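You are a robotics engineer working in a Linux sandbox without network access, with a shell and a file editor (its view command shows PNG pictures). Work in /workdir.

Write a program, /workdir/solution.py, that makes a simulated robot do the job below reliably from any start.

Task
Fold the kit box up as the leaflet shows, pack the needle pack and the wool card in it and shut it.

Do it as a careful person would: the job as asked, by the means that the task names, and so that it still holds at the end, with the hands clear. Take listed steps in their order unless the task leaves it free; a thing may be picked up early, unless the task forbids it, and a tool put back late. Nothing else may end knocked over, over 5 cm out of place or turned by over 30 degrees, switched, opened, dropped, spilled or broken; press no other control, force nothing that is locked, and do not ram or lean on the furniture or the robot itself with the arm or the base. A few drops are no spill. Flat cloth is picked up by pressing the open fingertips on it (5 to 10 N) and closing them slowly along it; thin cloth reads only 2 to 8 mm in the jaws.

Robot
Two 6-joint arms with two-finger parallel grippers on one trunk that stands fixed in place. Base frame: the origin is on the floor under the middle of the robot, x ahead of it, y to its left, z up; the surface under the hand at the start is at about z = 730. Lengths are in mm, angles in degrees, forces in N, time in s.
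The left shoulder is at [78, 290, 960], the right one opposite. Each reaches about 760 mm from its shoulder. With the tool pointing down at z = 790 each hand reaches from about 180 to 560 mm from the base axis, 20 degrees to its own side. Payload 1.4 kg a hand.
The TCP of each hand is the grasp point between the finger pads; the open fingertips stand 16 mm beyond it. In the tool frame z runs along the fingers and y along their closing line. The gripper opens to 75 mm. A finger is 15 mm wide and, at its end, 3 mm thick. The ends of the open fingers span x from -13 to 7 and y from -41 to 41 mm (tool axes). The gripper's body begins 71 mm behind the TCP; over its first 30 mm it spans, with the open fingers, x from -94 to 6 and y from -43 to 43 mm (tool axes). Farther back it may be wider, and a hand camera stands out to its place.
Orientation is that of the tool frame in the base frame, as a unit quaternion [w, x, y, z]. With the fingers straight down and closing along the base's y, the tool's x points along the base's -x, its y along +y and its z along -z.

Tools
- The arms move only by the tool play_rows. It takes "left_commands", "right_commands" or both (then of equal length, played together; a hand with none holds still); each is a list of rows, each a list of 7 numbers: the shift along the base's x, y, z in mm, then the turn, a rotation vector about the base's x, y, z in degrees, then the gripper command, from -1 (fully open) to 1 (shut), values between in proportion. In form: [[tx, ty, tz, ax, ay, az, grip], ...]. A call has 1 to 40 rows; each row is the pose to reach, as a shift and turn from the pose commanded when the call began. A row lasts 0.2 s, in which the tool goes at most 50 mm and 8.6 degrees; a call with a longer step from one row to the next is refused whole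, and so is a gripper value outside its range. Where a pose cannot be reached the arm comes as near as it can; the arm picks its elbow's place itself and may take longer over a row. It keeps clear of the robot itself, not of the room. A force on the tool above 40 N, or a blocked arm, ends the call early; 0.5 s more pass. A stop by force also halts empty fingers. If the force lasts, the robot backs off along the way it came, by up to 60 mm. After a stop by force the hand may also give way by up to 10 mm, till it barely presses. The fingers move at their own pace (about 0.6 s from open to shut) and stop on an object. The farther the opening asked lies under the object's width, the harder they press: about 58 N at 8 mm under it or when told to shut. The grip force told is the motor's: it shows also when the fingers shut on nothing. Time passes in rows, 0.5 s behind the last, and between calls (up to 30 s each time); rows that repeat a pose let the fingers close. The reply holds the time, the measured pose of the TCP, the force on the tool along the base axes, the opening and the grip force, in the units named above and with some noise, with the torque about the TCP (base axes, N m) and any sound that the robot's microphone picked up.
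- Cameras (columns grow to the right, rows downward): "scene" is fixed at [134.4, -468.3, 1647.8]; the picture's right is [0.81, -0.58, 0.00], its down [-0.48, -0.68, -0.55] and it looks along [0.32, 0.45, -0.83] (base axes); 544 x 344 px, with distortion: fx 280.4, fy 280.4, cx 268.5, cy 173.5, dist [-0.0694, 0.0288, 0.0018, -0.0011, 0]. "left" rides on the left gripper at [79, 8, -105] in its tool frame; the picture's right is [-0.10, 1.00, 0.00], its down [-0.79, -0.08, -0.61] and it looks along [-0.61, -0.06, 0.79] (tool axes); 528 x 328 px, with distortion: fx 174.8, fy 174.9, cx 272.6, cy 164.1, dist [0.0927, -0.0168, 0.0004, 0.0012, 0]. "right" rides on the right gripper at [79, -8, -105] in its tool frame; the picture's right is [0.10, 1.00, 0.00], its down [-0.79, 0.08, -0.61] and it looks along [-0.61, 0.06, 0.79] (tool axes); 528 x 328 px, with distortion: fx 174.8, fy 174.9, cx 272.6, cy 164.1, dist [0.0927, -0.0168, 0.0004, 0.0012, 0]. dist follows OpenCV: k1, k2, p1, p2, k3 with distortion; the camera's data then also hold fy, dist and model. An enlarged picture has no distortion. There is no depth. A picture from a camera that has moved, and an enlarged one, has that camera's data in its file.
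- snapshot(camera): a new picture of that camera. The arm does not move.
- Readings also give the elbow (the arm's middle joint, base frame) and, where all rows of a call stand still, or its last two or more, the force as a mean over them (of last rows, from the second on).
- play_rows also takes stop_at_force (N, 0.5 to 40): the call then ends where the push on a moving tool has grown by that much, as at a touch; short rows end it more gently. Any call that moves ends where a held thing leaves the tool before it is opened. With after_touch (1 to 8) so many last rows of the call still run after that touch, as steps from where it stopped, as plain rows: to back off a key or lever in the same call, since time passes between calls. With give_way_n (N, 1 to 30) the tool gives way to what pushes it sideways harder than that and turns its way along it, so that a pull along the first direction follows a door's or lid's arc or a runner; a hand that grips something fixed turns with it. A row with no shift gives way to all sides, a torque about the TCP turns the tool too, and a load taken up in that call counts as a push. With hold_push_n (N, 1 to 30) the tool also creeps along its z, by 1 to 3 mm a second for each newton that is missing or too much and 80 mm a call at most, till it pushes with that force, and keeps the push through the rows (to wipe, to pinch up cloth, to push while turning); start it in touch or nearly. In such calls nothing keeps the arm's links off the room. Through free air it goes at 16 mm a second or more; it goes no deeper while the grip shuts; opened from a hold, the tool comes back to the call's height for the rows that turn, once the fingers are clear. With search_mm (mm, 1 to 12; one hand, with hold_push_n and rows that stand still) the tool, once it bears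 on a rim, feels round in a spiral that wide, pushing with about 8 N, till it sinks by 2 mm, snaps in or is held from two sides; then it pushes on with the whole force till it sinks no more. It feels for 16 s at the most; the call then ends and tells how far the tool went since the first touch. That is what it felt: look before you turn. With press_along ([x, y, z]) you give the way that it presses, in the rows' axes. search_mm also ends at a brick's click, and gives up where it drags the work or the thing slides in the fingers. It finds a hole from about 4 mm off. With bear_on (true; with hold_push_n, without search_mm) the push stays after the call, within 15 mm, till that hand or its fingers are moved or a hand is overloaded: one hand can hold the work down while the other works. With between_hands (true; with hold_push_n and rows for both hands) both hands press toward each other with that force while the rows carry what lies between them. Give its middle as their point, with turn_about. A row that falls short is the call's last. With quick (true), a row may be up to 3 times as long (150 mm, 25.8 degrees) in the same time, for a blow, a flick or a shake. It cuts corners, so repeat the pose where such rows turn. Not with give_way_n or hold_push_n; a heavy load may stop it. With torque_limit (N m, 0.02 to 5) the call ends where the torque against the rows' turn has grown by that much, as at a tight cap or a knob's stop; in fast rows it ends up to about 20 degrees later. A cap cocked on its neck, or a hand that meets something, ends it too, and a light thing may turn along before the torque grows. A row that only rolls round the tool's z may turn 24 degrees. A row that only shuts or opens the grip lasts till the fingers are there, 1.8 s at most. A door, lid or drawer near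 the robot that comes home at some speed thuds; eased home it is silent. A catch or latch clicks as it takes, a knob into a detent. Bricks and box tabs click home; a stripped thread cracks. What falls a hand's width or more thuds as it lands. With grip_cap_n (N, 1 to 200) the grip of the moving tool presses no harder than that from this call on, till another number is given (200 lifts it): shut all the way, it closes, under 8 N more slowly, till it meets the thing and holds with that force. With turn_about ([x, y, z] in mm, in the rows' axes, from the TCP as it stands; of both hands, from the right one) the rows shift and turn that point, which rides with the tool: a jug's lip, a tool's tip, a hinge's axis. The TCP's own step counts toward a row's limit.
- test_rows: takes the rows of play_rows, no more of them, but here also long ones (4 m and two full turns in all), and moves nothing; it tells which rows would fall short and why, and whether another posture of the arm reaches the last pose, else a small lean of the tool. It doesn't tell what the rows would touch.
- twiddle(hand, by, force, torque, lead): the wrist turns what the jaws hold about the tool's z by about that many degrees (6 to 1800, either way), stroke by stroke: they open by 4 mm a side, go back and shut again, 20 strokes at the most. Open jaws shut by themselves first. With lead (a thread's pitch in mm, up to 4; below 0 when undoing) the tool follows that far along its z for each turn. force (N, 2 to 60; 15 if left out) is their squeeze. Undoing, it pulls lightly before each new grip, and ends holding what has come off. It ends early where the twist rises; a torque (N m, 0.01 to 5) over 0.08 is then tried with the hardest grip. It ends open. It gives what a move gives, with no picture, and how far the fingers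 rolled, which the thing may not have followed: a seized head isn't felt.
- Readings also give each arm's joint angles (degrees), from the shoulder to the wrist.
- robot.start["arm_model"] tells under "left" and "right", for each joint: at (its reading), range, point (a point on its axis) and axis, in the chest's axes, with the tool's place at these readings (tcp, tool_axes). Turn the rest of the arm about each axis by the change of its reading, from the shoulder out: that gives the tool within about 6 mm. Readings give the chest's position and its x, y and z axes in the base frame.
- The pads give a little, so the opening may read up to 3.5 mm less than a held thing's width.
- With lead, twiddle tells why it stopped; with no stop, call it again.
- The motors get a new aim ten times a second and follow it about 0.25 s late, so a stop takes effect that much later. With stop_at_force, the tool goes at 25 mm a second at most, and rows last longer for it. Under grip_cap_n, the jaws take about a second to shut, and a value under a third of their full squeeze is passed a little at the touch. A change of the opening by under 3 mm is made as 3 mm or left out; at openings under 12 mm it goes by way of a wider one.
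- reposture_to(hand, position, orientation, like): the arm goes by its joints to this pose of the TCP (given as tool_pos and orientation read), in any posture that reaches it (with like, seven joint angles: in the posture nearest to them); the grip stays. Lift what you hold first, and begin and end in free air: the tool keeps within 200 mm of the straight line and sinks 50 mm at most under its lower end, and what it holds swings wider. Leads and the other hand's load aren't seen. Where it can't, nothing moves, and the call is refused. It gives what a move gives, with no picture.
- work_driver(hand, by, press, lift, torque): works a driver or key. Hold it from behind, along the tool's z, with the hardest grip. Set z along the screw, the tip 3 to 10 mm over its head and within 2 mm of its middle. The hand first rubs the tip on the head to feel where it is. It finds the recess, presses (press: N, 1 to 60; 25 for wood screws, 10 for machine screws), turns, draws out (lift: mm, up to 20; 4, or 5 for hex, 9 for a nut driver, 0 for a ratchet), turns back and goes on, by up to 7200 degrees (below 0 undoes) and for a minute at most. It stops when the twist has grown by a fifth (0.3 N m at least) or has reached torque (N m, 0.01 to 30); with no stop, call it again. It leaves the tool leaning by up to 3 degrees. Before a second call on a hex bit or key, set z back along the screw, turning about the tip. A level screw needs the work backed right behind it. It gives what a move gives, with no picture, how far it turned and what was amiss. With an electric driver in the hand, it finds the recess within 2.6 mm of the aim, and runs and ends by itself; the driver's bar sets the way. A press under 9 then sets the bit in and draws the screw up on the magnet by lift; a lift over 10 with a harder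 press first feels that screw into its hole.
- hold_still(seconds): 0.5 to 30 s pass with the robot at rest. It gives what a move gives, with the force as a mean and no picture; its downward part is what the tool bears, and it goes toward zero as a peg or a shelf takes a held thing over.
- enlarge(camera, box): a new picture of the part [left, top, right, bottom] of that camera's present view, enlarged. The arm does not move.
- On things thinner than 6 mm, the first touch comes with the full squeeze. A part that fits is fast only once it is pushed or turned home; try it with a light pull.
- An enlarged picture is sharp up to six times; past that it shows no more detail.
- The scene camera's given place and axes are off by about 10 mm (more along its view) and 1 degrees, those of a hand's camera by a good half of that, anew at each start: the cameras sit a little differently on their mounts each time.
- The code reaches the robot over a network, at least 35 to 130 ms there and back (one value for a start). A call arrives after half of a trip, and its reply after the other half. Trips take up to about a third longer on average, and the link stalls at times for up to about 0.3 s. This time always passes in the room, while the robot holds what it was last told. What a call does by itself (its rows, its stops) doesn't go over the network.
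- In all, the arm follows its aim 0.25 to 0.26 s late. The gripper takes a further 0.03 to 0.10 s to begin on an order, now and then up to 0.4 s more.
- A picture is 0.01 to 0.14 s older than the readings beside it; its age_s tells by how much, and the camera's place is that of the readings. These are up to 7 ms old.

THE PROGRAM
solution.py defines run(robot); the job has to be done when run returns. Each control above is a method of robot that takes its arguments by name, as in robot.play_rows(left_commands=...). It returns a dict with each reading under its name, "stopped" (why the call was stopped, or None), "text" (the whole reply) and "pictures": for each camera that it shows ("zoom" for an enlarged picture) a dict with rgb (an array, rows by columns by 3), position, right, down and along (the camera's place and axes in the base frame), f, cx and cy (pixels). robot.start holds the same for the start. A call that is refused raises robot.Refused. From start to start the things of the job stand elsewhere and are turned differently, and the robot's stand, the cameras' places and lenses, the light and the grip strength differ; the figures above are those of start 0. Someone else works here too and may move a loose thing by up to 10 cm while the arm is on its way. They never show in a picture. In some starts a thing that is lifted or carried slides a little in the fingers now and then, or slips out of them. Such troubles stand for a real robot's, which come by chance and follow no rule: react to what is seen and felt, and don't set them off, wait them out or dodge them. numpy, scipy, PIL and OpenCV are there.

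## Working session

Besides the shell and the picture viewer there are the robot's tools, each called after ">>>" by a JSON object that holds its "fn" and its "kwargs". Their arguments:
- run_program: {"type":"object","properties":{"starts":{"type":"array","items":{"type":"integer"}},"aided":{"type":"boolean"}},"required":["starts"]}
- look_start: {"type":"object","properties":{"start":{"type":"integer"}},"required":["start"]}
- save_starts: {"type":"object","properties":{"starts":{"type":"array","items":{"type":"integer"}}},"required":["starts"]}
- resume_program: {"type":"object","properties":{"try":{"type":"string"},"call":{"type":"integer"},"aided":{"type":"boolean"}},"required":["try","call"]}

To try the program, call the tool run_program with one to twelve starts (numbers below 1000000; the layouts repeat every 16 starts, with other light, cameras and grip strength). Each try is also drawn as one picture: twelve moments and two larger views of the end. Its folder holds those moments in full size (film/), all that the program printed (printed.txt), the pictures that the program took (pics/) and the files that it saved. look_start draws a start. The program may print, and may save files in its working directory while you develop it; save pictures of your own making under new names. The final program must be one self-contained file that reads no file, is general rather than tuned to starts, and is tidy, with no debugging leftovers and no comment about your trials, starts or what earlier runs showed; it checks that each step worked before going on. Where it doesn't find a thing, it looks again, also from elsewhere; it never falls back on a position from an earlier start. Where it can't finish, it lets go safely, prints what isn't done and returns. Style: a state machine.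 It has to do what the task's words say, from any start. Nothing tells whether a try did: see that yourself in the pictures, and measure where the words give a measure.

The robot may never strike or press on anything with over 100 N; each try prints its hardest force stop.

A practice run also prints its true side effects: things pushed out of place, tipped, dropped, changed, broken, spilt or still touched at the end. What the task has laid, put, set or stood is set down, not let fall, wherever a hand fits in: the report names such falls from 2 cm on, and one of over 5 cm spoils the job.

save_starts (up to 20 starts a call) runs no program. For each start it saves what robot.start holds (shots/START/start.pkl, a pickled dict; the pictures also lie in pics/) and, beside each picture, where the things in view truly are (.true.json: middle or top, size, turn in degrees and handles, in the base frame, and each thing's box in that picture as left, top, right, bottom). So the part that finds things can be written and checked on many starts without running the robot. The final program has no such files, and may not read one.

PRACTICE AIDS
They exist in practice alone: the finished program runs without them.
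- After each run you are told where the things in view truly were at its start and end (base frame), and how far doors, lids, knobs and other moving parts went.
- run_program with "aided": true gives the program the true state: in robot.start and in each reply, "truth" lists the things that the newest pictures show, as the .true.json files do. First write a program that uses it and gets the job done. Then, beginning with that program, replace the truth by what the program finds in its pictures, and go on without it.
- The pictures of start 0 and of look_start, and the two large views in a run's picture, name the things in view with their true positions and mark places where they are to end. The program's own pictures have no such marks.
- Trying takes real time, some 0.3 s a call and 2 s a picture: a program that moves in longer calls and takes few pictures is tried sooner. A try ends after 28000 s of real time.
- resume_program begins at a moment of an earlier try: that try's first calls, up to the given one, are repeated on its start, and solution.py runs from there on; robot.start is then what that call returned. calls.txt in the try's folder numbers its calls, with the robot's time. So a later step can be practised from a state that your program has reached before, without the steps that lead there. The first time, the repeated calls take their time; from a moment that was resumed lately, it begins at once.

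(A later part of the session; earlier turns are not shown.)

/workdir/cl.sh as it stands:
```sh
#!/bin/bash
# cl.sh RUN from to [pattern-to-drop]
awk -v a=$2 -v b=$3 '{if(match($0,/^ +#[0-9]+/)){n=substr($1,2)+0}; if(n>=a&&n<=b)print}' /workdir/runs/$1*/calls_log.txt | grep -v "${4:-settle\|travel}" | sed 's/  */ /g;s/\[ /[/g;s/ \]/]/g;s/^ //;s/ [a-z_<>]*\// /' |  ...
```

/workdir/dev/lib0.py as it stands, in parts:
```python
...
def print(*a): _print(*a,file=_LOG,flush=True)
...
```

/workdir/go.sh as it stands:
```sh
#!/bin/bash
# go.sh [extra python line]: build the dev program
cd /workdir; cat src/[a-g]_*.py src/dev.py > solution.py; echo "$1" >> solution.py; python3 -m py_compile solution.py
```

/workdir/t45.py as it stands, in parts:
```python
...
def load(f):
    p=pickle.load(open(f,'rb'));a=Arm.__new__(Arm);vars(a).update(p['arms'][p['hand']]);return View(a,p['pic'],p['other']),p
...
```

```bash
cd /workdir; cat src/d_see.py; ls runs/104_start120/*.pkl | tail -n 3; ls runs/104_start120/p1*.pkl | tail -n 8
```

```text
# ---------------------------------------------------------------- seeing

FINGER = vec((7, 0, 17), (-7, 0, 17), (7, 4, 17), (-7, 4, 17), (-58, 0, -28), (-58, 14, -28), (7, 28, -48),
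             (-62, 28, -48), (7, 0, -72), (-95, 0, -72), (-95, 30, -72), (7, 30, -72))
PALM = vec(*product((7, -95), (60, -60), (-66, -100)))
APEXES = vec((5.5, -39.6, 15.5), (5.5, 39.6, 15.5))
CAMERA_DOUBT = (1.0, 0.25)   # mm and degrees, once the arms are calibrated
EDGE_NOISE = 3.0             # variance of an edge point, in pixels squared

# length, width and height of each thing, and the length of its coloured part
THINGS = {"wool card": (110, 51, 18, 86), "needle pack": (135, 36, 20, 135)}
Patch = namedtuple("Patch", "place heading area cut whole")


def behind(balls, origin, rays):
    """Which rays from a point meet one of these balls."""
    centres = balls[:, :3] - origin
    along = np.maximum(rays / np.linalg.norm(rays, axis=-1, keepdims=True) @ centres.T, 0)
    return ((centres ** 2).sum(1) - along ** 2 < balls[:, 3] ** 2).any(-1)


class View:
    """A picture of a hand camera, freed of distortion, with the arm's reading at that moment."""

    def __init__(self, arm, picture, other_arm, table_edge=-np.inf):
        self.arm, self.q, self.play = arm, arm.q, arm.play
        p, R = arm.reading
        self.mount = (R.T @ (picture["position"] - p),
                      R.T @ np.column_stack([picture[axis] for axis in ("right", "down", "along")]))
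        self.f, self.centre = picture["f"], vec(picture["cx"], picture["cy"])
        given, plain = (vec((self.f, 0, self.centre[0]), (0, fy, self.centre[1]), (0, 0, 1))
                        for fy in (picture.get("fy", self.f), self.f))
        source = cv2.GaussianBlur(picture["rgb"].astype("f4"), (0, 0), 0.6)
        maps = cv2.initUndistortRectifyMap(given, vec(*picture.get("dist", np.zeros(5))), None, plain,
                                           source.shape[1::-1], cv2.CV_32FC1)
        rgb = cv2.remap(source, *maps, cv2.INTER_LINEAR, borderValue=(np.nan,) * 3)
        hidden = np.isnan(rgb[..., 0]).astype("u1")
        finger = FINGER + (0, arm.width / 2, 0)
        for part in (finger, finger * (1, -1, 1), PALM):
            cv2.fillConvexPoly(hidden, cv2.convexHull(self.pixels(part, self.mounted(arm.errors)).astype("i4")), 1)
        self.free = cv2.dilate(hidden, np.ones((7, 7)), borderValue=1) == 0
        camera = self.camera()
        pixels = np.dstack(np.indices(hidden.shape)[::-1])
        self.open = self.free & ~behind(other_arm, camera[0], self.rays(pixels, camera))
        self.rgb = np.nan_to_num(rgb) + 3
        self.sort_colours(self.open & (self.on_plane(pixels, TABLE, camera)[..., 0] > table_edge))

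    def sort_colours(self, inland):
        """Balance the colours on the white table, and mark what is table, card, wool and needle pack.

        Card counts only over the table, since a wooden floor has the same colour.
        """
        light = self.rgb.mean(2)
        grey = inland & (np.ptp(self.rgb, axis=2) < 0.3 * light) & (light > 0.5 * np.percentile(light, 95))
        white = np.full(3, 200.0)
        if grey.sum() > 500:
            warmth = (self.rgb[..., 0] - self.rgb[..., 2]) / (3 * light)
            white = np.median(self.rgb[grey & (warmth < np.percentile(warmth[grey], 12) + 0.04)], axis=0)
        red, green, blue = np.moveaxis(self.rgb / white, 2, 0)
        self.light = (red + green + blue) / 3
        self.tint = (red - blue) / (3 * self.light)
        self.table = self.open & (self.light > 0.45) & (abs(self.tint) < 0.055)
        self.card = inland & (self.light > 0.2) & (self.tint > 0.08) & (1 - blue / green > 0.8 * (1 - green / red))
        self.things = {"wool card": self.open & (red > 0.2) & (green < 0.42 * red) & (blue > green),
                       "needle pack": self.open & (green > 0.2) & (self.tint < -0.06) & (green > 1.14 * red)}

    def imagined(self, aim):
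        """This view as it would be framed from another pose."""
        view = copy.copy(self)
        view.q, view.play = self.arm.joints(aim)[0], 0
        return view

    def mounted(self, errors):
        return self.mount[0] + errors[12:15], turn(errors[15:]) @ self.mount[1]

    def camera(self, errors=None):
        """The camera's place and axes in the base frame."""
        errors = self.arm.errors if errors is None else errors
        (p, R), (place, axes) = self.arm.true_pose(self.q, self.play, errors), self.mounted(errors)
        return p + R @ place, R @ axes

    def pixels(self, points, camera):
        local = (points - camera[0]) @ camera[1]
        return local[..., :2] / np.maximum(local[..., 2:], 3) * self.f + self.centre

    def rays(self, pixels, camera):
        return (pixels - self.centre) / self.f @ camera[1][:, :2].T + camera[1][:, 2]

    def on_plane(self, pixels, height, camera):
        rays = self.rays(pixels, camera)
        return camera[0] + rays * (height - camera[0][2]) / np.minimum(rays[..., 2:], -0.05)

    @staticmethod
    def sample(image, pixels, order=0):
        return map_coordinates(image, [pixels[..., 1], pixels[..., 0]], order=order)

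    def drawn(self, box, camera, scale=1):
        """Where the box would show in this picture."""
        points, _, normals = box.rim
        image = np.zeros([scale * n for n in self.open.shape], "u1")
        for face in (-CARD / 2, CARD / 2):
            corners = (((self.pixels(points + face * normals, camera) + 0.5) * scale - 0.5) * 8).astype("i4")
            for outline in np.split(corners, np.flatnonzero(np.diff(RIM_PANEL)) + 1):
                cv2.fillPoly(image, [outline], 1, shift=3)
        return image.view(bool)

    def mismatch(self, box, camera):
        drawn = self.drawn(box, camera)
        return np.count_nonzero(drawn & self.table) - np.count_nonzero(drawn & self.card)

    def outline(self, box, camera):
        """The rim points that would show against the table: their numbers, places, pixels and normals."""
        points, outward, normals = box.rim
        along = np.cross(normals, outward)
        across = np.cross(along, points - camera[0])
        across *= np.sign((across * outward).sum(1))[:, None]
        points = points + CARD / 2 * np.sign((across * normals).sum(1))[:, None] * normals
        at = self.pixels(points, camera)
        normal = (self.pixels(points + along, camera) - at)[:, ::-1] * (1, -1)
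        normal *= np.sign((normal * (self.pixels(points + 1e-2 * across, camera) - at)).sum(1))[:, None]
        normal /= np.linalg.norm(normal, axis=1)[:, None] + 1e-9
        drawn, seen = self.drawn(box, camera, 3), outward.any(1) & ((points - camera[0]) @ camera[1][:, 2] > 20)
        for step in (1, 2.5, 4):
            seen &= ~self.sample(drawn, (at + step * normal + 0.5) * 3 - 0.5)
        for step in (-3, 3):
            seen &= self.sample(self.free, at + step * normal)
        return np.flatnonzero(seen), points[seen], at[seen], normal[seen]

    def edges(self, at, normal, reach):
        """How far along its normal the card's edge lies from each pixel (nan if none), and which can be judged."""
        steps = np.arange(-reach - 1.5, reach + 1.6, 0.5)
        line = at[:, None] + steps[:, None] * normal[:, None]
        tint, light = self.sample(self.tint, line, 1), self.sample(self.light * self.open, line, 1)
        drop = (tint[:, :-4] - tint[:, 4:]) * (light[:, 4:] > 0.33) * (light[:, :-4] > 0.12)
        best = drop[:, 1:-1].argmax(1) + 1
        before, peak, after = (drop[np.arange(len(best)), best + i] for i in (-1, 0, 1))
        offset = steps[best + 2] + 0.25 * (before - after) / np.minimum(before - 2 * peak + after, -1e-6)
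        offset[(peak < 0.025) | (abs(offset) > reach + 0.5)] = np.nan
        return offset, self.sample(self.table | self.card, at + 3.5 * normal) & self.sample(self.open, at - 3 * normal)

    def slopes(self, points, at, normal, camera, rates):
        """How outline pixels move along their normals with the box's unknowns, and with the camera's pose."""
        rays = points - camera[0]
        gradient = np.column_stack([self.f * normal, ((self.centre - at) * normal).sum(1)]) @ camera[1].T
        gradient /= (rays @ camera[1][:, 2])[:, None]
        return np.einsum("knj,nj->nk", rates, gradient), -np.hstack([gradient, np.radians(np.cross(rays, gradient))])

    def find(self, name, level=TABLE):
        """The patches of a thing's colour that lie on the table or on the card."""
        _, width, height, length = THINGS[name]
        camera, patches = self.camera(), []
        mask = cv2.morphologyEx(self.things[name].astype("u1"), cv2.MORPH_CLOSE, np.ones((5, 5)))
        for contour in cv2.findContours(mask, cv2.RETR_EXTERNAL, cv2.CHAIN_APPROX_SIMPLE)[0]:
            hull = cv2.convexHull(contour)
            if cv2.contourArea(hull) < 40:
                continue
            blob = cv2.fillConvexPoly(np.zeros_like(mask), hull, 1)
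            ring, surround = (cv2.dilate(blob, np.ones((size, size))) > blob for size in (9, 27))
            foot, top = (cv2.convexHull(self.on_plane(hull[:, 0], z, camera)[:, :2].astype("f4"))
                         for z in (level, level + height))
            area, shape = cv2.intersectConvexConvex(foot, top)
            if 300 < area < 1.6 * length * width and np.mean((self.table | self.card)[surround]) > 0.3:
                middle, size, angle = cv2.minAreaRect(shape)
                cut = self.open[ring].mean() < 0.97
                whole = not cut and abs(max(size) - length) < 16 and height - 6 < min(size) < width + 12
                patches.append(Patch(vec(*middle, level), angle + 90 * (size[1] > size[0]), area, cut, whole))
        return [patch for patch in patches if patch.place[0] < 800 and abs(patch.place[1]) < 750]

    def shift_of(self, name, patch):
        """How far the part of a thing that shows lies from where a patch has it."""
        _, width, height, length = THINGS[name]
        cells = vec(*product(range(-110, 111, 4), range(-60, 61, 4), [height]))
        pixels = self.pixels(patch.place + cells @ turn(Z * patch.heading).T, self.camera())
        expected = self.sample(self.open, pixels) & np.all(2 * abs(cells[:, :2]) < (length, width), axis=1)
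        found = self.sample(self.things[name], pixels)
        if found.sum() <= 0.4 * expected.sum() or not expected.any():
            return np.inf
        return np.linalg.norm(np.subtract(*[np.percentile(cells[part], (2, 98), axis=0).mean(0)
                                            for part in (found, expected)]))


class Fit:
    """The box laid into views. Unknowns: the box's place, crease angles, and a shift and turn of each camera."""

    def __init__(self, views, box, creases=(), place=(10, 10, 4), camera=CAMERA_DOUBT):
        self.views, self.prior, self.names = views, box, list(creases)
        self.cameras = [view.camera() for view in views]
        self.size = 3 + len(self.names)
        self.spread = vec(*place, *[creases[name] for name in self.names], *np.repeat(camera * len(views), 3))
        self.values = np.zeros(len(self.spread))
        self.covariance = np.diag(self.spread[:self.size] ** 2)
        self.share, self.count = 0.0, 0

    def model(self, values):
        old = self.prior
        angles = {name: old.angles[name] + value for name, value in zip(self.names, values[3:])}
        return (Box(*(vec(old.x, old.y, old.yaw) + values[:3]), {**old.angles, **angles}),
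                [(place + change[:3], turn(change[3:]) @ axes)
                 for (place, axes), change in zip(self.cameras, values[self.size:].reshape(-1, 6))])

    @property
    def box(self):
        return self.model(self.values)[0]

    def rates(self):
        """How the rim points move with each unknown of the box."""
        steps = 0.01 * np.eye(len(self.values))[:self.size]
        return (vec(*[self.model(self.values + step)[0].rim[0] for step in steps]) - self.box.rim[0]) / 0.01

    def cost(self, values):
        box, cameras = self.model(values)
        return (sum(view.mismatch(box, camera) for view, camera in zip(self.views, cameras))
                + 8 * np.sum((values / self.spread) ** 2))

    def is_sound(self):
        """Whether most of the outline was found, and little bare table shows inside it."""
        box, cameras = self.model(self.values)
        inside = [(view.drawn(box, camera), view) for view, camera in zip(self.views, cameras)]
        table, card = (sum(np.count_nonzero(drawn & getattr(view, kind)) for drawn, view in inside)
                       for kind in ("table", "card"))
        return self.share >= 0.7 and table < 0.25 * card

    def search(self, steps=(1, 0.5, 0.25)):
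        """Match areas: scan each doubtful crease, then creep downhill in steps that are shares of each spread."""
        axes, best = np.diag(self.spread), self.cost(self.values)
        for share in steps:
            for sweep in range(12):
                start = best
                for i in np.flatnonzero(self.spread >= 3):
                    scan = 3 <= i < self.size and self.spread[i] > 10 and share == 1 and sweep < 2
                    trials = [self.values + move * axes[i]
                              for move in (np.linspace(-5, 2.5, 31) if scan else (-share, share))]
                    costs = [self.cost(trial) for trial in trials]
                    if min(costs) < best:
                        best, self.values = min(costs), trials[np.argmin(costs)]
                if best > start - 3:
                    break
        return self

    def refine(self, reaches=(8, 5, 3, 2, 2)):
        """Match edges. Notes the share of the outline that was found, and the doubt that is left."""
        stiffness = np.diag(EDGE_NOISE / self.spread ** 2)
        for reach in reaches:
            (box, cameras), rates, parts = self.model(self.values), self.rates(), []
            for view, camera in zip(self.views, cameras):
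                index, points, at, normal = view.outline(box, camera)
                offset, clear = view.edges(at, normal, reach)
                parts.append([part[clear]
                              for part in (-offset, *view.slopes(points, at, normal, camera, rates[:, index]))])
            misses, by_box, by_camera = zip(*parts)
            miss, slopes = np.concatenate(misses), np.hstack([np.vstack(by_box), block_diag(*by_camera)])
            for _ in range(4):
                weight = np.nan_to_num(1 / (1 + (miss / max(0.6, reach / 4)) ** 2))
                normal = slopes.T @ (slopes * weight[:, None]) + stiffness
                step = -np.linalg.solve(normal, slopes.T @ np.nan_to_num(weight * miss) + stiffness @ self.values)
                self.values += step
                miss = miss + slopes @ step
        self.count = np.count_nonzero(abs(miss) < 1.2)
        self.share = self.count / max(len(miss), 1)
        self.covariance = EDGE_NOISE * np.linalg.inv(normal)[:self.size, :self.size]
        return self

    def foresee(self, views, other_arm, table_edge):
        """For each imagined view: the doubt that it would leave, and how much of the outline it would show."""
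        box, rates, results = self.box, self.rates(), []
        known = block_diag(np.linalg.inv(self.covariance), np.diag(np.repeat(CAMERA_DOUBT, 3) ** -2))
        for view in views:
            camera = view.camera()
            index, points, at, normal = view.outline(box, camera)
            clear = view.on_plane(at + 4 * normal, TABLE, camera)[:, 0] > table_edge
            clear &= ~behind(other_arm, camera[0], points - camera[0])
            slopes = np.hstack(view.slopes(points, at, normal, camera, rates[:, index]))[clear]
            variances = np.diag(np.linalg.inv(known + slopes.T @ slopes / EDGE_NOISE))
            results.append((np.sqrt(variances[:self.size]), clear.sum()))
        return results


CELL = 5.0
GRID = np.dstack([*np.meshgrid(np.arange(100, 900, CELL), np.arange(-700, 700, CELL), indexing="ij"),
                  np.full((160, 280), TABLE)])


def from_above(views, kind):
    """In how many views each cell of the table's plane shows as table, as card, or at all (open)."""
    return sum(view.sample(getattr(view, kind), view.pixels(GRID, view.camera())).astype("f4") for view in views)


def find_blank(views):
    """The place and turn at which the flat blank best covers the card that is seen."""
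    evidence, finds = from_above(views, "card") - from_above(views, "table"), []
    for yaw in range(-180, 180, 6):
        shape = np.zeros((151, 151), "u1")
        for *_, outline in PANELS.values():
            corners = vec(*outline) @ turn(Z * yaw)[:2, :2].T / CELL + 75
            cv2.fillPoly(shape, [corners[:, ::-1].round().astype("i4")], 1)
        weights = 1.6 * shape - 0.6 * cv2.dilate(shape, np.ones((15, 15)))
        score = cv2.filter2D(evidence, -1, weights.astype("f4"), borderType=cv2.BORDER_CONSTANT)
        finds.append((score.max(), *GRID.reshape(-1, 3)[score.argmax(), :2], yaw))
    return Box(*max(finds)[1:])


def find_moved(views, boxes):
    """Of these boxes, shifted and turned by up to a hand's breadth or so, the one that covers the card best."""
    fits = [Fit(views, box, place=(40, 40, 16)).search((1, 0.5, 0.25, 0.12)) for box in boxes]
    return min(fits, key=lambda fit: fit.cost(fit.values)).box


def find_lost(views, box):
    """A partly folded box anywhere on the table."""
    evidence = cv2.blur(from_above(views, "card") - from_above(views, "table"), (31, 31))
    x, y, _ = GRID.reshape(-1, 3)[evidence.argmax()] - box.cloud.mean(0) + box.place(0, 0)
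    return find_moved(views, [box, *[Box(x, y, box.yaw + turned, box.angles) for turned in (-50, 0, 50)]])


def find_table_edge(views, box):
    """The x at which the white table begins. Where that does not show, as far as the flat blank reaches."""
    blank = cv2.convexHull(((box.cloud[:, 1::-1] - GRID[0, 0, 1::-1]) / CELL).astype("i4"))
    bare = (abs(GRID[..., 1]) < 320) & (cv2.fillConvexPoly(np.zeros(GRID.shape[:2], "u1"), blank, 1) == 0)
    white, seen = (np.convolve((from_above(views, kind) * bare).sum(1), np.ones(5), "valid")
                   for kind in ("table", "open"))
    xs = GRID[5:-4, 0, 0]
    step = (white[5:] / (seen[5:] + 50) - (white[:-5] + 50) / (seen[:-5] + 50)) * (xs < box.x - 80)
    return xs[step.argmax()] if step.max() > 0.25 else box.cloud[:, 0].min()


def find_apexes(views):
    """The pixels of the two fingertips, which alone are dark in all views of one camera."""
    still, finds, zoom = np.percentile([view.rgb.max(2) for view in views], 85, axis=0), [], 8
    for u, v in views[0].pixels(APEXES, views[0].mount).astype(int) - 25:
        window = still[v:v + 55, u:u + 51]
        level = 0.45 * np.percentile(window, 5) + 0.55 * np.median(window[:12])
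        dark = cv2.resize(window, None, fx=zoom, fy=zoom, interpolation=cv2.INTER_CUBIC) < level
        _, labels, stats, _ = cv2.connectedComponentsWithStats(dark.astype("u1"))
        rows, columns = np.nonzero(labels == 1 + np.argmax(stats[1:, cv2.CC_STAT_AREA]))
        finds.append((u + (columns[rows < rows.min() + 1.5 * zoom].mean() + 0.5) / zoom - 0.5,
                      v + rows.min() / zoom - 0.5))
    return vec(*finds)


class Calibration:
    """Both arms' errors and the blank's place, from the camera poses that pictures of the flat blank tell."""

    SPREAD = np.tile(np.repeat((2, 2, 8, 1, 6, 0.7), 3), 2)

    def __init__(self, arms, box):
        self.arms, self.box, self.sightings, self.apexes = arms, box, [], {}

    def add(self, view):
        """Note where the camera is on the blank. False if the blank does not show well."""
        fit = Fit([view], self.box, place=(0.01,) * 3, camera=(10, 3)).search().refine()
        if fit.share < 0.85 or fit.count < 110:
            return False
        (place, axes), (R, t) = fit.model(fit.values)[1][0], self.box.frames["floor"]
        self.sightings.append((view, R.T @ (place - t), R.T @ axes))
        return True

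    def misses(self, values):
        errors, (R, t) = dict(zip(HANDS, values[3:].reshape(2, 18))), Box(*values[:3]).frames["floor"]
        parts = []
        for view, on_blank, turned in self.sightings:
            place, axes = view.camera(errors[view.arm.hand])
            parts += [place + 250 * axes[:, 2] - t - R @ (on_blank + 250 * turned[:, 2]),
                      4 * rotvec(axes @ (R @ turned).T)]
        for hand, (view, found) in self.apexes.items():
            parts.append(5 * (view.pixels(APEXES, view.mounted(errors[hand])) - found).ravel())
        return np.concatenate([*parts, values[3:] / self.SPREAD])

    def solve(self):
        """Update the arms and the blank. Gives the miss of each sighting, in mm."""
        start = np.concatenate([(self.box.x, self.box.y, self.box.yaw), *[self.arms[hand].errors for hand in HANDS]])
        result = least_squares(self.misses, start, loss="soft_l1", f_scale=2, x_scale="jac", max_nfev=15)
        self.box = Box(*result.x[:3])
        for hand, errors in zip(HANDS, result.x[3:].reshape(2, 18)):
            self.arms[hand].errors = errors
            self.arms[hand].rest()
        return np.linalg.norm(result.fun[:6 * len(self.sightings)].reshape(-1, 6), axis=1)
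runs/104_start120/st_814.3.pkl
runs/104_start120/st_871.0.pkl
runs/104_start120/st_913.6.pkl
runs/104_start120/p1135.pkl
runs/104_start120/p1137.pkl
runs/104_start120/p1173.pkl
runs/104_start120/p1175.pkl
runs/104_start120/p1181.pkl
runs/104_start120/p1183.pkl
runs/104_start120/p1185.pkl
runs/104_start120/p1187.pkl
```

```bash
cd /workdir; ls runs/104_start120/pics | sort -n | tail -n 14 | tr '\n' ' '; python3 - <<'E'
import pickle,numpy as np
from PIL import Image
ims=[]
for n in (1173,1175,1181,1183,1185,1187):
    try: d=pickle.load(open(f'runs/104_start120/p{n}.pkl','rb'))
    except Exception as e: print(e);continue
    ims.append(d['pic']['rgb']);print(n,d['hand'],np.round(d['box'][:3]),{k:round(v) for k,v in d['box'][3].items() if 'lid' in k})
Image.fromarray(np.vstack([np.hstack(ims[i:i+2]) for i in (0,2,4)])).save('v/a.png')
E
```

```text
1205_left.json 1205_left.png 1241_left.json 1241_left.png 1243_left.json 1243_left.png 1249_right.json 1249_right.png 1251_right.json 1251_right.png 1253_right.json 1253_right.png 1255_right.json 1255_right.png 1173 left [408.  31. 176.] {'lid': 93, 'left lid wing': 84, 'right lid wing': 94, 'lid flap': 86}
1175 left [412.  26. 177.] {'lid': 93, 'left lid wing': 84, 'right lid wing': 94, 'lid flap': 86}
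1181 right [412.  25. 177.] {'lid': 92, 'left lid wing': 84, 'right lid wing': 94, 'lid flap': 86}
1183 right [412.  25. 177.] {'lid': 92, 'left lid wing': 84, 'right lid wing': 94, 'lid flap': 86}
1185 right [410.  29. 177.] {'lid': 92, 'left lid wing': 84, 'right lid wing': 94, 'lid flap': 10}
1187 right [410.  29. 177.] {'lid': 92, 'left lid wing': 84, 'right lid wing': 94, 'lid flap': 10}
```

View /workdir/v/a.png

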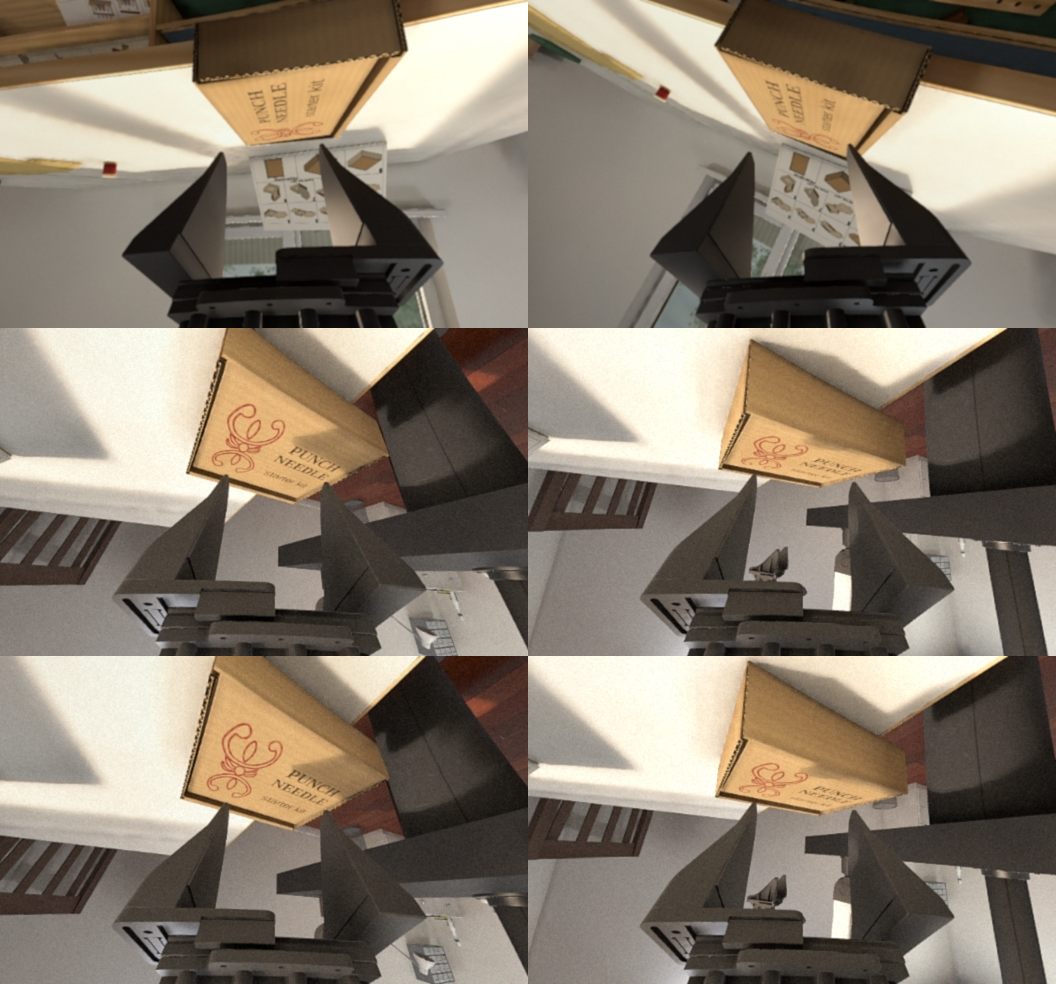

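```bash
cd /workdir; grep -a "^STATE shut" runs/104_start114/calls_log.txt; grep -n "" runs/104_start114/calls.txt | sed -n 1149,1153p; ./go.sh "MAXV={'shut':2}
_t=tstr
def tstr(n=None): return _t(None if n is None else ['back wall','lid','left lid wing','right lid wing','lid flap'])
_mb=Body.move_both
def mb(s,aims,*a,**k):
    _mb(s,aims,*a,**k)
    if s.calls in (1160,1162,1166) and not getattr(s,'busy',0):
        for c in ('right','left'):
            Image.fromarray(s.robot.enlarge(camera=c,box=[190,90,350,220])['pictures']['zoom']['rgb']).save(f'z{s.calls}{c}.png')
Body.move_both=mb"
```

```text
STATE shut 1151 2311.1
STATE shut 1189 2376.4
STATE shut 1227 2440.5
STATE shut 1255 2494.7
STATE shut 1282 2546.1
STATE shut 1310 2599.9
STATE shut 1337 2652.3
1149:1149 2306.3 s play_rows
1150:1150 2311.1 s play_rows
1151:1151 2311.1 s snapshot
1152:1152 2319.7 s play_rows
1153:1153 2320.4 s play_rows
```

>>> {"fn": "resume_program", "kwargs": {"try": "104_start114", "call": 1151, "aided": true}}

```text
start 114: the program ran to its end; ended at 2391 s after 49 calls; force stops 0; side effects: none; picture: runs/105_start114/film.png
truly, at the start (base frame, mm): kit box middle [402.0, -105.0, 731.0], turned 17.0 degrees; needle pack middle [501.0, -377.0, 740.0], turned -116.0 degrees; kit box inside top [402.0, -104.0, 733.0], turned 17.0 degrees; wool card middle [514.0, 271.0, 739.0], turned -162.0 degrees; kit box lid middle [343.0, 85.0, 731.0], turned to 0.0 degrees (shut 90.0, open 0.0); kit box lid flap middle [315.0, 173.0, 731.0], turned to 0.0 degrees (shut 90.0, open 0.0); kit box left lid wing middle [245.0, 57.0, 731.0], turned to 0.0 degrees (shut 90.0, open 0.0); kit box back wall middle [372.0, -8.0, 731.0], turned to -0.0 degrees (shut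 90.0, open 0.0); kit box right lid wing middle [438.0, 118.0, 731.0], turned to 0.0 degrees (shut 90.0, open 0.0); kit box left back ear middle [265.0, -42.0, 731.0], turned to 0.0 degrees (shut 90.0, open 0.0); kit box right back ear middle [479.0, 25.0, 731.0], turned to 0.0 degrees (shut 90.0, open 0.0); kit box left side middle [295.0, -139.0, 731.0], turned to -0.0 degrees (shut 90.0, open 0.0); thread reel middle [527.0, -640.0, 751.0], turned -90.0 degrees; kit box right side middle [509.0, -72.0, 731.0], turned to -0.0 degrees (shut 90.0, open 0.0); kit box front wall middle [433.0, -203.0, 731.0], turned to -0.0 degrees (shut 90.0, open 0.0); kit box left front ear middle [326.0, -237.0, 731.0], turned to -0.0 degrees (shut 90.0, open 0.0)
truly, at the end (base frame, mm): kit box middle [402.0, -33.0, 731.0], turned 4.0 degrees; thread reel middle [527.0, -640.0, 751.0], turned -90.0 degrees; kit box wall top middle [407.0, -107.0, 782.0], turned to 91.2 degrees (shut 90.0, open 0.0)
truly, parts that move: kit box lid turns from 90 (shut) to 0 (open) degrees: 0 at the start, -3.2 to 94.9 on the way, 93.5 at the end; kit box lid flap turns from 90 (shut) to 0 (open) degrees: 0 at the start, -11.8 to 130 on the way, 86.3 at the end; kit box left lid wing turns from 90 (shut) to 0 (open) degrees: 0 at the start, 0 to 166.5 on the way, 96.4 at the end; kit box back wall turns from 90 (shut) to 0 (open) degrees: -0 at the start, -1.7 to 90.6 on the way, 87.6 at the end; kit box right lid wing turns from 90 (shut) to 0 (open) degrees: 0 at the start, 0 to 154.7 on the way, 89.7 at the end; kit box left back ear turns from 90 (shut) to 0 (open) degrees: 0 at the start, -47.7 to 161.6 on the way, 89.5 at the end; kit box right back ear turns from 90 (shut) to 0 (open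) degrees: 0 at the start, -45.3 to 160.6 on the way, 89.9 at the end; kit box left side turns from 90 (shut) to 0 (open) degrees: -0 at the start, -0 to 154.5 on the way, 89.7 at the end
The box is folded, packed and shut.
```

```bash
cd /workdir; ./cl.sh 105_start114 1151 1182 | cut -c1-260; ls runs/105_start114/z*; python3 - <<'E'
from PIL import Image
import glob,numpy as np
f=sorted(glob.glob('/workdir/runs/105_start114/z*right.png'))
ims=[np.array(Image.open(x).convert('RGB').resize((480,390))) for x in f]
Image.fromarray(np.hstack(ims)).save('/workdir/v/a.png')
E
```

```text
#1154 mb:2265 l[-0.2 190.1 80.3] m[0.2 2.1 -0.6] w0.0 g20 F3 L3 r[8. -49.5 120.3] m[1. 0.4 2.] w75.1 g0 F1 L5 | [402, -34] 4.0 t0 bw=39 llw=97 lf=74 rlw=90
#1159 mb:2265 l[-0.1 192.4 79.4] m[0.1 -0.2 0.4] w0.0 g20 F1 L6 r[3.3 -77. 48.5] m[-3.3 1.5 -0.2] w13.3 g0 F3 L4 | [402, -34] 4.0 t0 bw=39 llw=97 lf=74 rlw=90
#1160 mb:2265 l[-0. 192.3 79.4] m[0. -0.1 0.4] w0.0 g20 F2 L6 r[2.5 -76.5 46.] m[-2.5 0.5 -2.] w13.3 g0 F1 L7 | [402, -34] 4.0 t0 bw=39 llw=97 lf=74 rlw=90
#1161 mb:2265 l[-0.1 192.3 79.5] m[0.1 -0.1 0.2] w0.0 g20 F2 L6 r[0.3 -78.3 41.8] m[-0.3 0.3 3.5] w11.5 g38 F11 L36 | [402, -34] 4.0 t3 bw=39 llw=97 lf=74 rlw=90
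#1162 mb:2265 l[-2.4 163.1 80.7] m[2.4 -0.9 -0.9] w0.0 g20 F2 L1 r[0.6 -79. 41.7] m[-0.6 1. 3.6] w11.5 g37 F11 L36 | [402, -34] 4.0 t3 bw=39 llw=97 lf=74 rlw=90
#1163 mb:2265 l[-1.3 129.6 107.2] m[1.3 -0.3 -2.4] w0.0 g20 F3 L3 r[0.4 -79.1 41.8] m[-0.4 1.1 3.5] w11.5 g38 F12 L35 | [402, -34] 4.0 t3 bw=58 llw=97 lf=74 rlw=90
#1164 mb:2265 l[-0.7 67.3 118.8] m[0.7 1.2 -2.] w0.0 g20 F3 L5 r[0.4 -79. 42.] m[-0.4 1. 3.3] w11.1 g37 F10 L32 | [402, -34] 4.0 t4 bw=90 llw=97 l=4 lf=74 rlw=90
#1165 mb:2265 l[-1.1 53.5 116.6] m[1.1 -3.1 -4.6] w0.0 g20 F4 L10 r[0.3 -79. 42.] m[-0.3 1. 3.3] w11.1 g36 F11 L32 | [402, -34] 4.0 t4 bw=91 llw=97 l=16 lf=74 rlw=90
#1166 mb:2265 l[-0.8 40. 110.5] m[0.8 -2.4 -5.8] w0.0 g20 F3 L13 r[0.3 -79. 42.] m[-0.3 1. 3.3] w11.1 g36 F10 L32 | [402, -34] 4.0 t4 bw=91 llw=97 l=30 lf=74 rlw=90
#1167 mb:2265 l[-0.8 27.9 99.] m[0.8 -0.2 -3.6] w0.0 g20 F5 L11 r[0.5 -78.3 43.4] m[-0.5 0.3 1.9] w11.1 g36 F6 L21 | [402, -34] 4.0 t4 bw=91 llw=97 l=47 lf=74 rlw=90
#1168 mb:2265 l[-0.8 19.9 86.] m[0.8 -0.1 -1.7] w0.0 g20 F4 L11 r[0.4 -78.3 43.2] m[-0.4 0.3 2.1] w11.1 g36 F7 L20 | [402, -34] 4.0 t4 bw=91 llw=97 l=62 lf=74 rlw=90
#1169 mb:2265 l[-1.2 24.7 80.6] m[1.2 -5.4 2.7] w0.0 g19 F7 L12 r[1. -76.4 45.4] m[-1. -1.6 1.7] w10.0 g32 F5 L6 | [402, -34] 4.0 t0 bw=91 llw=97 l=62 lf=79 rlw=90
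#1170 mb:2265 l[-1.4 23.8 78.7] m[1.4 -6.1 1.6] w0.0 g20 F5 L23 r[1.2 -75.3 43.5] m[-1.2 -2.7 6.] w12.9 g0 F5 L16 | [402, -34] 4.0 t0 bw=91 llw=97 l=63 lf=97 rlw=90
#1171 mb:2265 l[-1.1 19.9 59.2] m[1.1 -4.7 14.8] w0.0 g20 F8 L36 r[0.9 -75.3 43.9] m[-0.9 -2.7 5.6] w12.6 g0 F4 L19 | [402, -34] 3.0 t0 bw=90 llw=97 l=83 lf=106 rlw=90
#1172 mb:2265 l[-1.3 22.8 53.1] m[1.3 -9.6 14.4] w0.0 g20 F11 L49 r[0.3 -75.1 43.3] m[-0.3 -2.9 5.6] w12.9 g0 F3 L11 | [402, -33] 3.0 t0 bw=87 llw=97 l=92 lf=98 rlw=90
#1173 mb:2265 l[-1.5 23. 53.1] m[1.5 -10.7 10.] w0.0 g20 F12 L52 r[0.5 -75.9 41.9] m[-0.5 -2.1 6.] w12.9 g0 F2 L3 | [402, -33] 4.0 t0 bw=87 llw=97 l=91 lf=99 rlw=90
#1174 mb:2265 l[-2.6 22.6 51.9] m[2.6 -10.6 8.9] w0.0 g20 F4 L34 r[0.4 -75.4 43.3] m[-0.4 -2.6 1.2] w13.7 g5 F2 L2 | [402, -33] 4.0 t0 bw=88 llw=96 l=94 lf=86 rlw=90
NOTE mb:2265 row 2 (right hand): the held thing left the tool; the comma
#1175 mb:2265 l[-2.4 21.6 53.3] m[2.4 -9.6 7.5] w0.0 g20 F1 L35 r[0.8 -100.9 67.8] m[-0.8 -2.7 0.6] w12.9 g0 F0 L11 | [402, -33] 4.0 t0 bw=88 llw=96 l=94 lf=85 rlw=90
#1176 mb:2265 l[-2.2 22.5 50.6] m[2.2 -10.5 10.2] w0.0 g20 F8 L33 r[0.1 -101.8 68.7] m[-0.1 -1.8 -0.3] w12.9 g0 F1 L10 | [402, -33] 4.0 t0 bw=88 llw=96 l=95 lf=85 rlw=90
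#1177 mb:2265 l[-2.9 21.7 50.2] m[2.9 -10.2 5.] w0.0 g20 F9 L35 r[0.5 -101.8 68.9] m[-0.5 -1.8 -0.5] w12.9 g0 F1 L10 | [402, -33] 4.0 t0 bw=88 llw=96 l=95 lf=85 rlw=90
#1178 shut_lid:1667 l[-2.8 21.7 50.3] m[2.8 -10.1 4.9] w0.0 g20 F11 L35 r[0.9 -101.9 69.] m[-0.9 -1.7 -0.6] w12.9 g0 F1 L9 | [402, -33] 4.0 t0 bw=88 llw=96 l=95 lf=85 rlw=90
#1179 mb:2265 l[-3.8 18.5 98.3] m[3.8 -7. 6.8] w0.0 g20 F1 L11 r[1. -101.9 69.1] m[-1. -1.6 -0.7] w12.9 g0 F1 L9 | [402, -33] 4.0 t0 bw=88 llw=96 l=94 lf=86 rlw=90
shut_lid #1151-1179
#1180 mb:2265 l[-4.5 18.8 127.8] m[4.5 -7.2 7.3] w0.0 g20 F2 L12 r[1.1 -102. 69.2] m[-1.1 -1.6 -0.8] w12.9 g0 F2 L9 | [402, -33] 4.0 t0 bw=88 llw=96 l=94 lf=86 rlw=90
runs/105_start114/z1160left.png
runs/105_start114/z1160right.png
runs/105_start114/z1162left.png
runs/105_start114/z1162right.png
runs/105_start114/z1166left.png
runs/105_start114/z1166right.png
```

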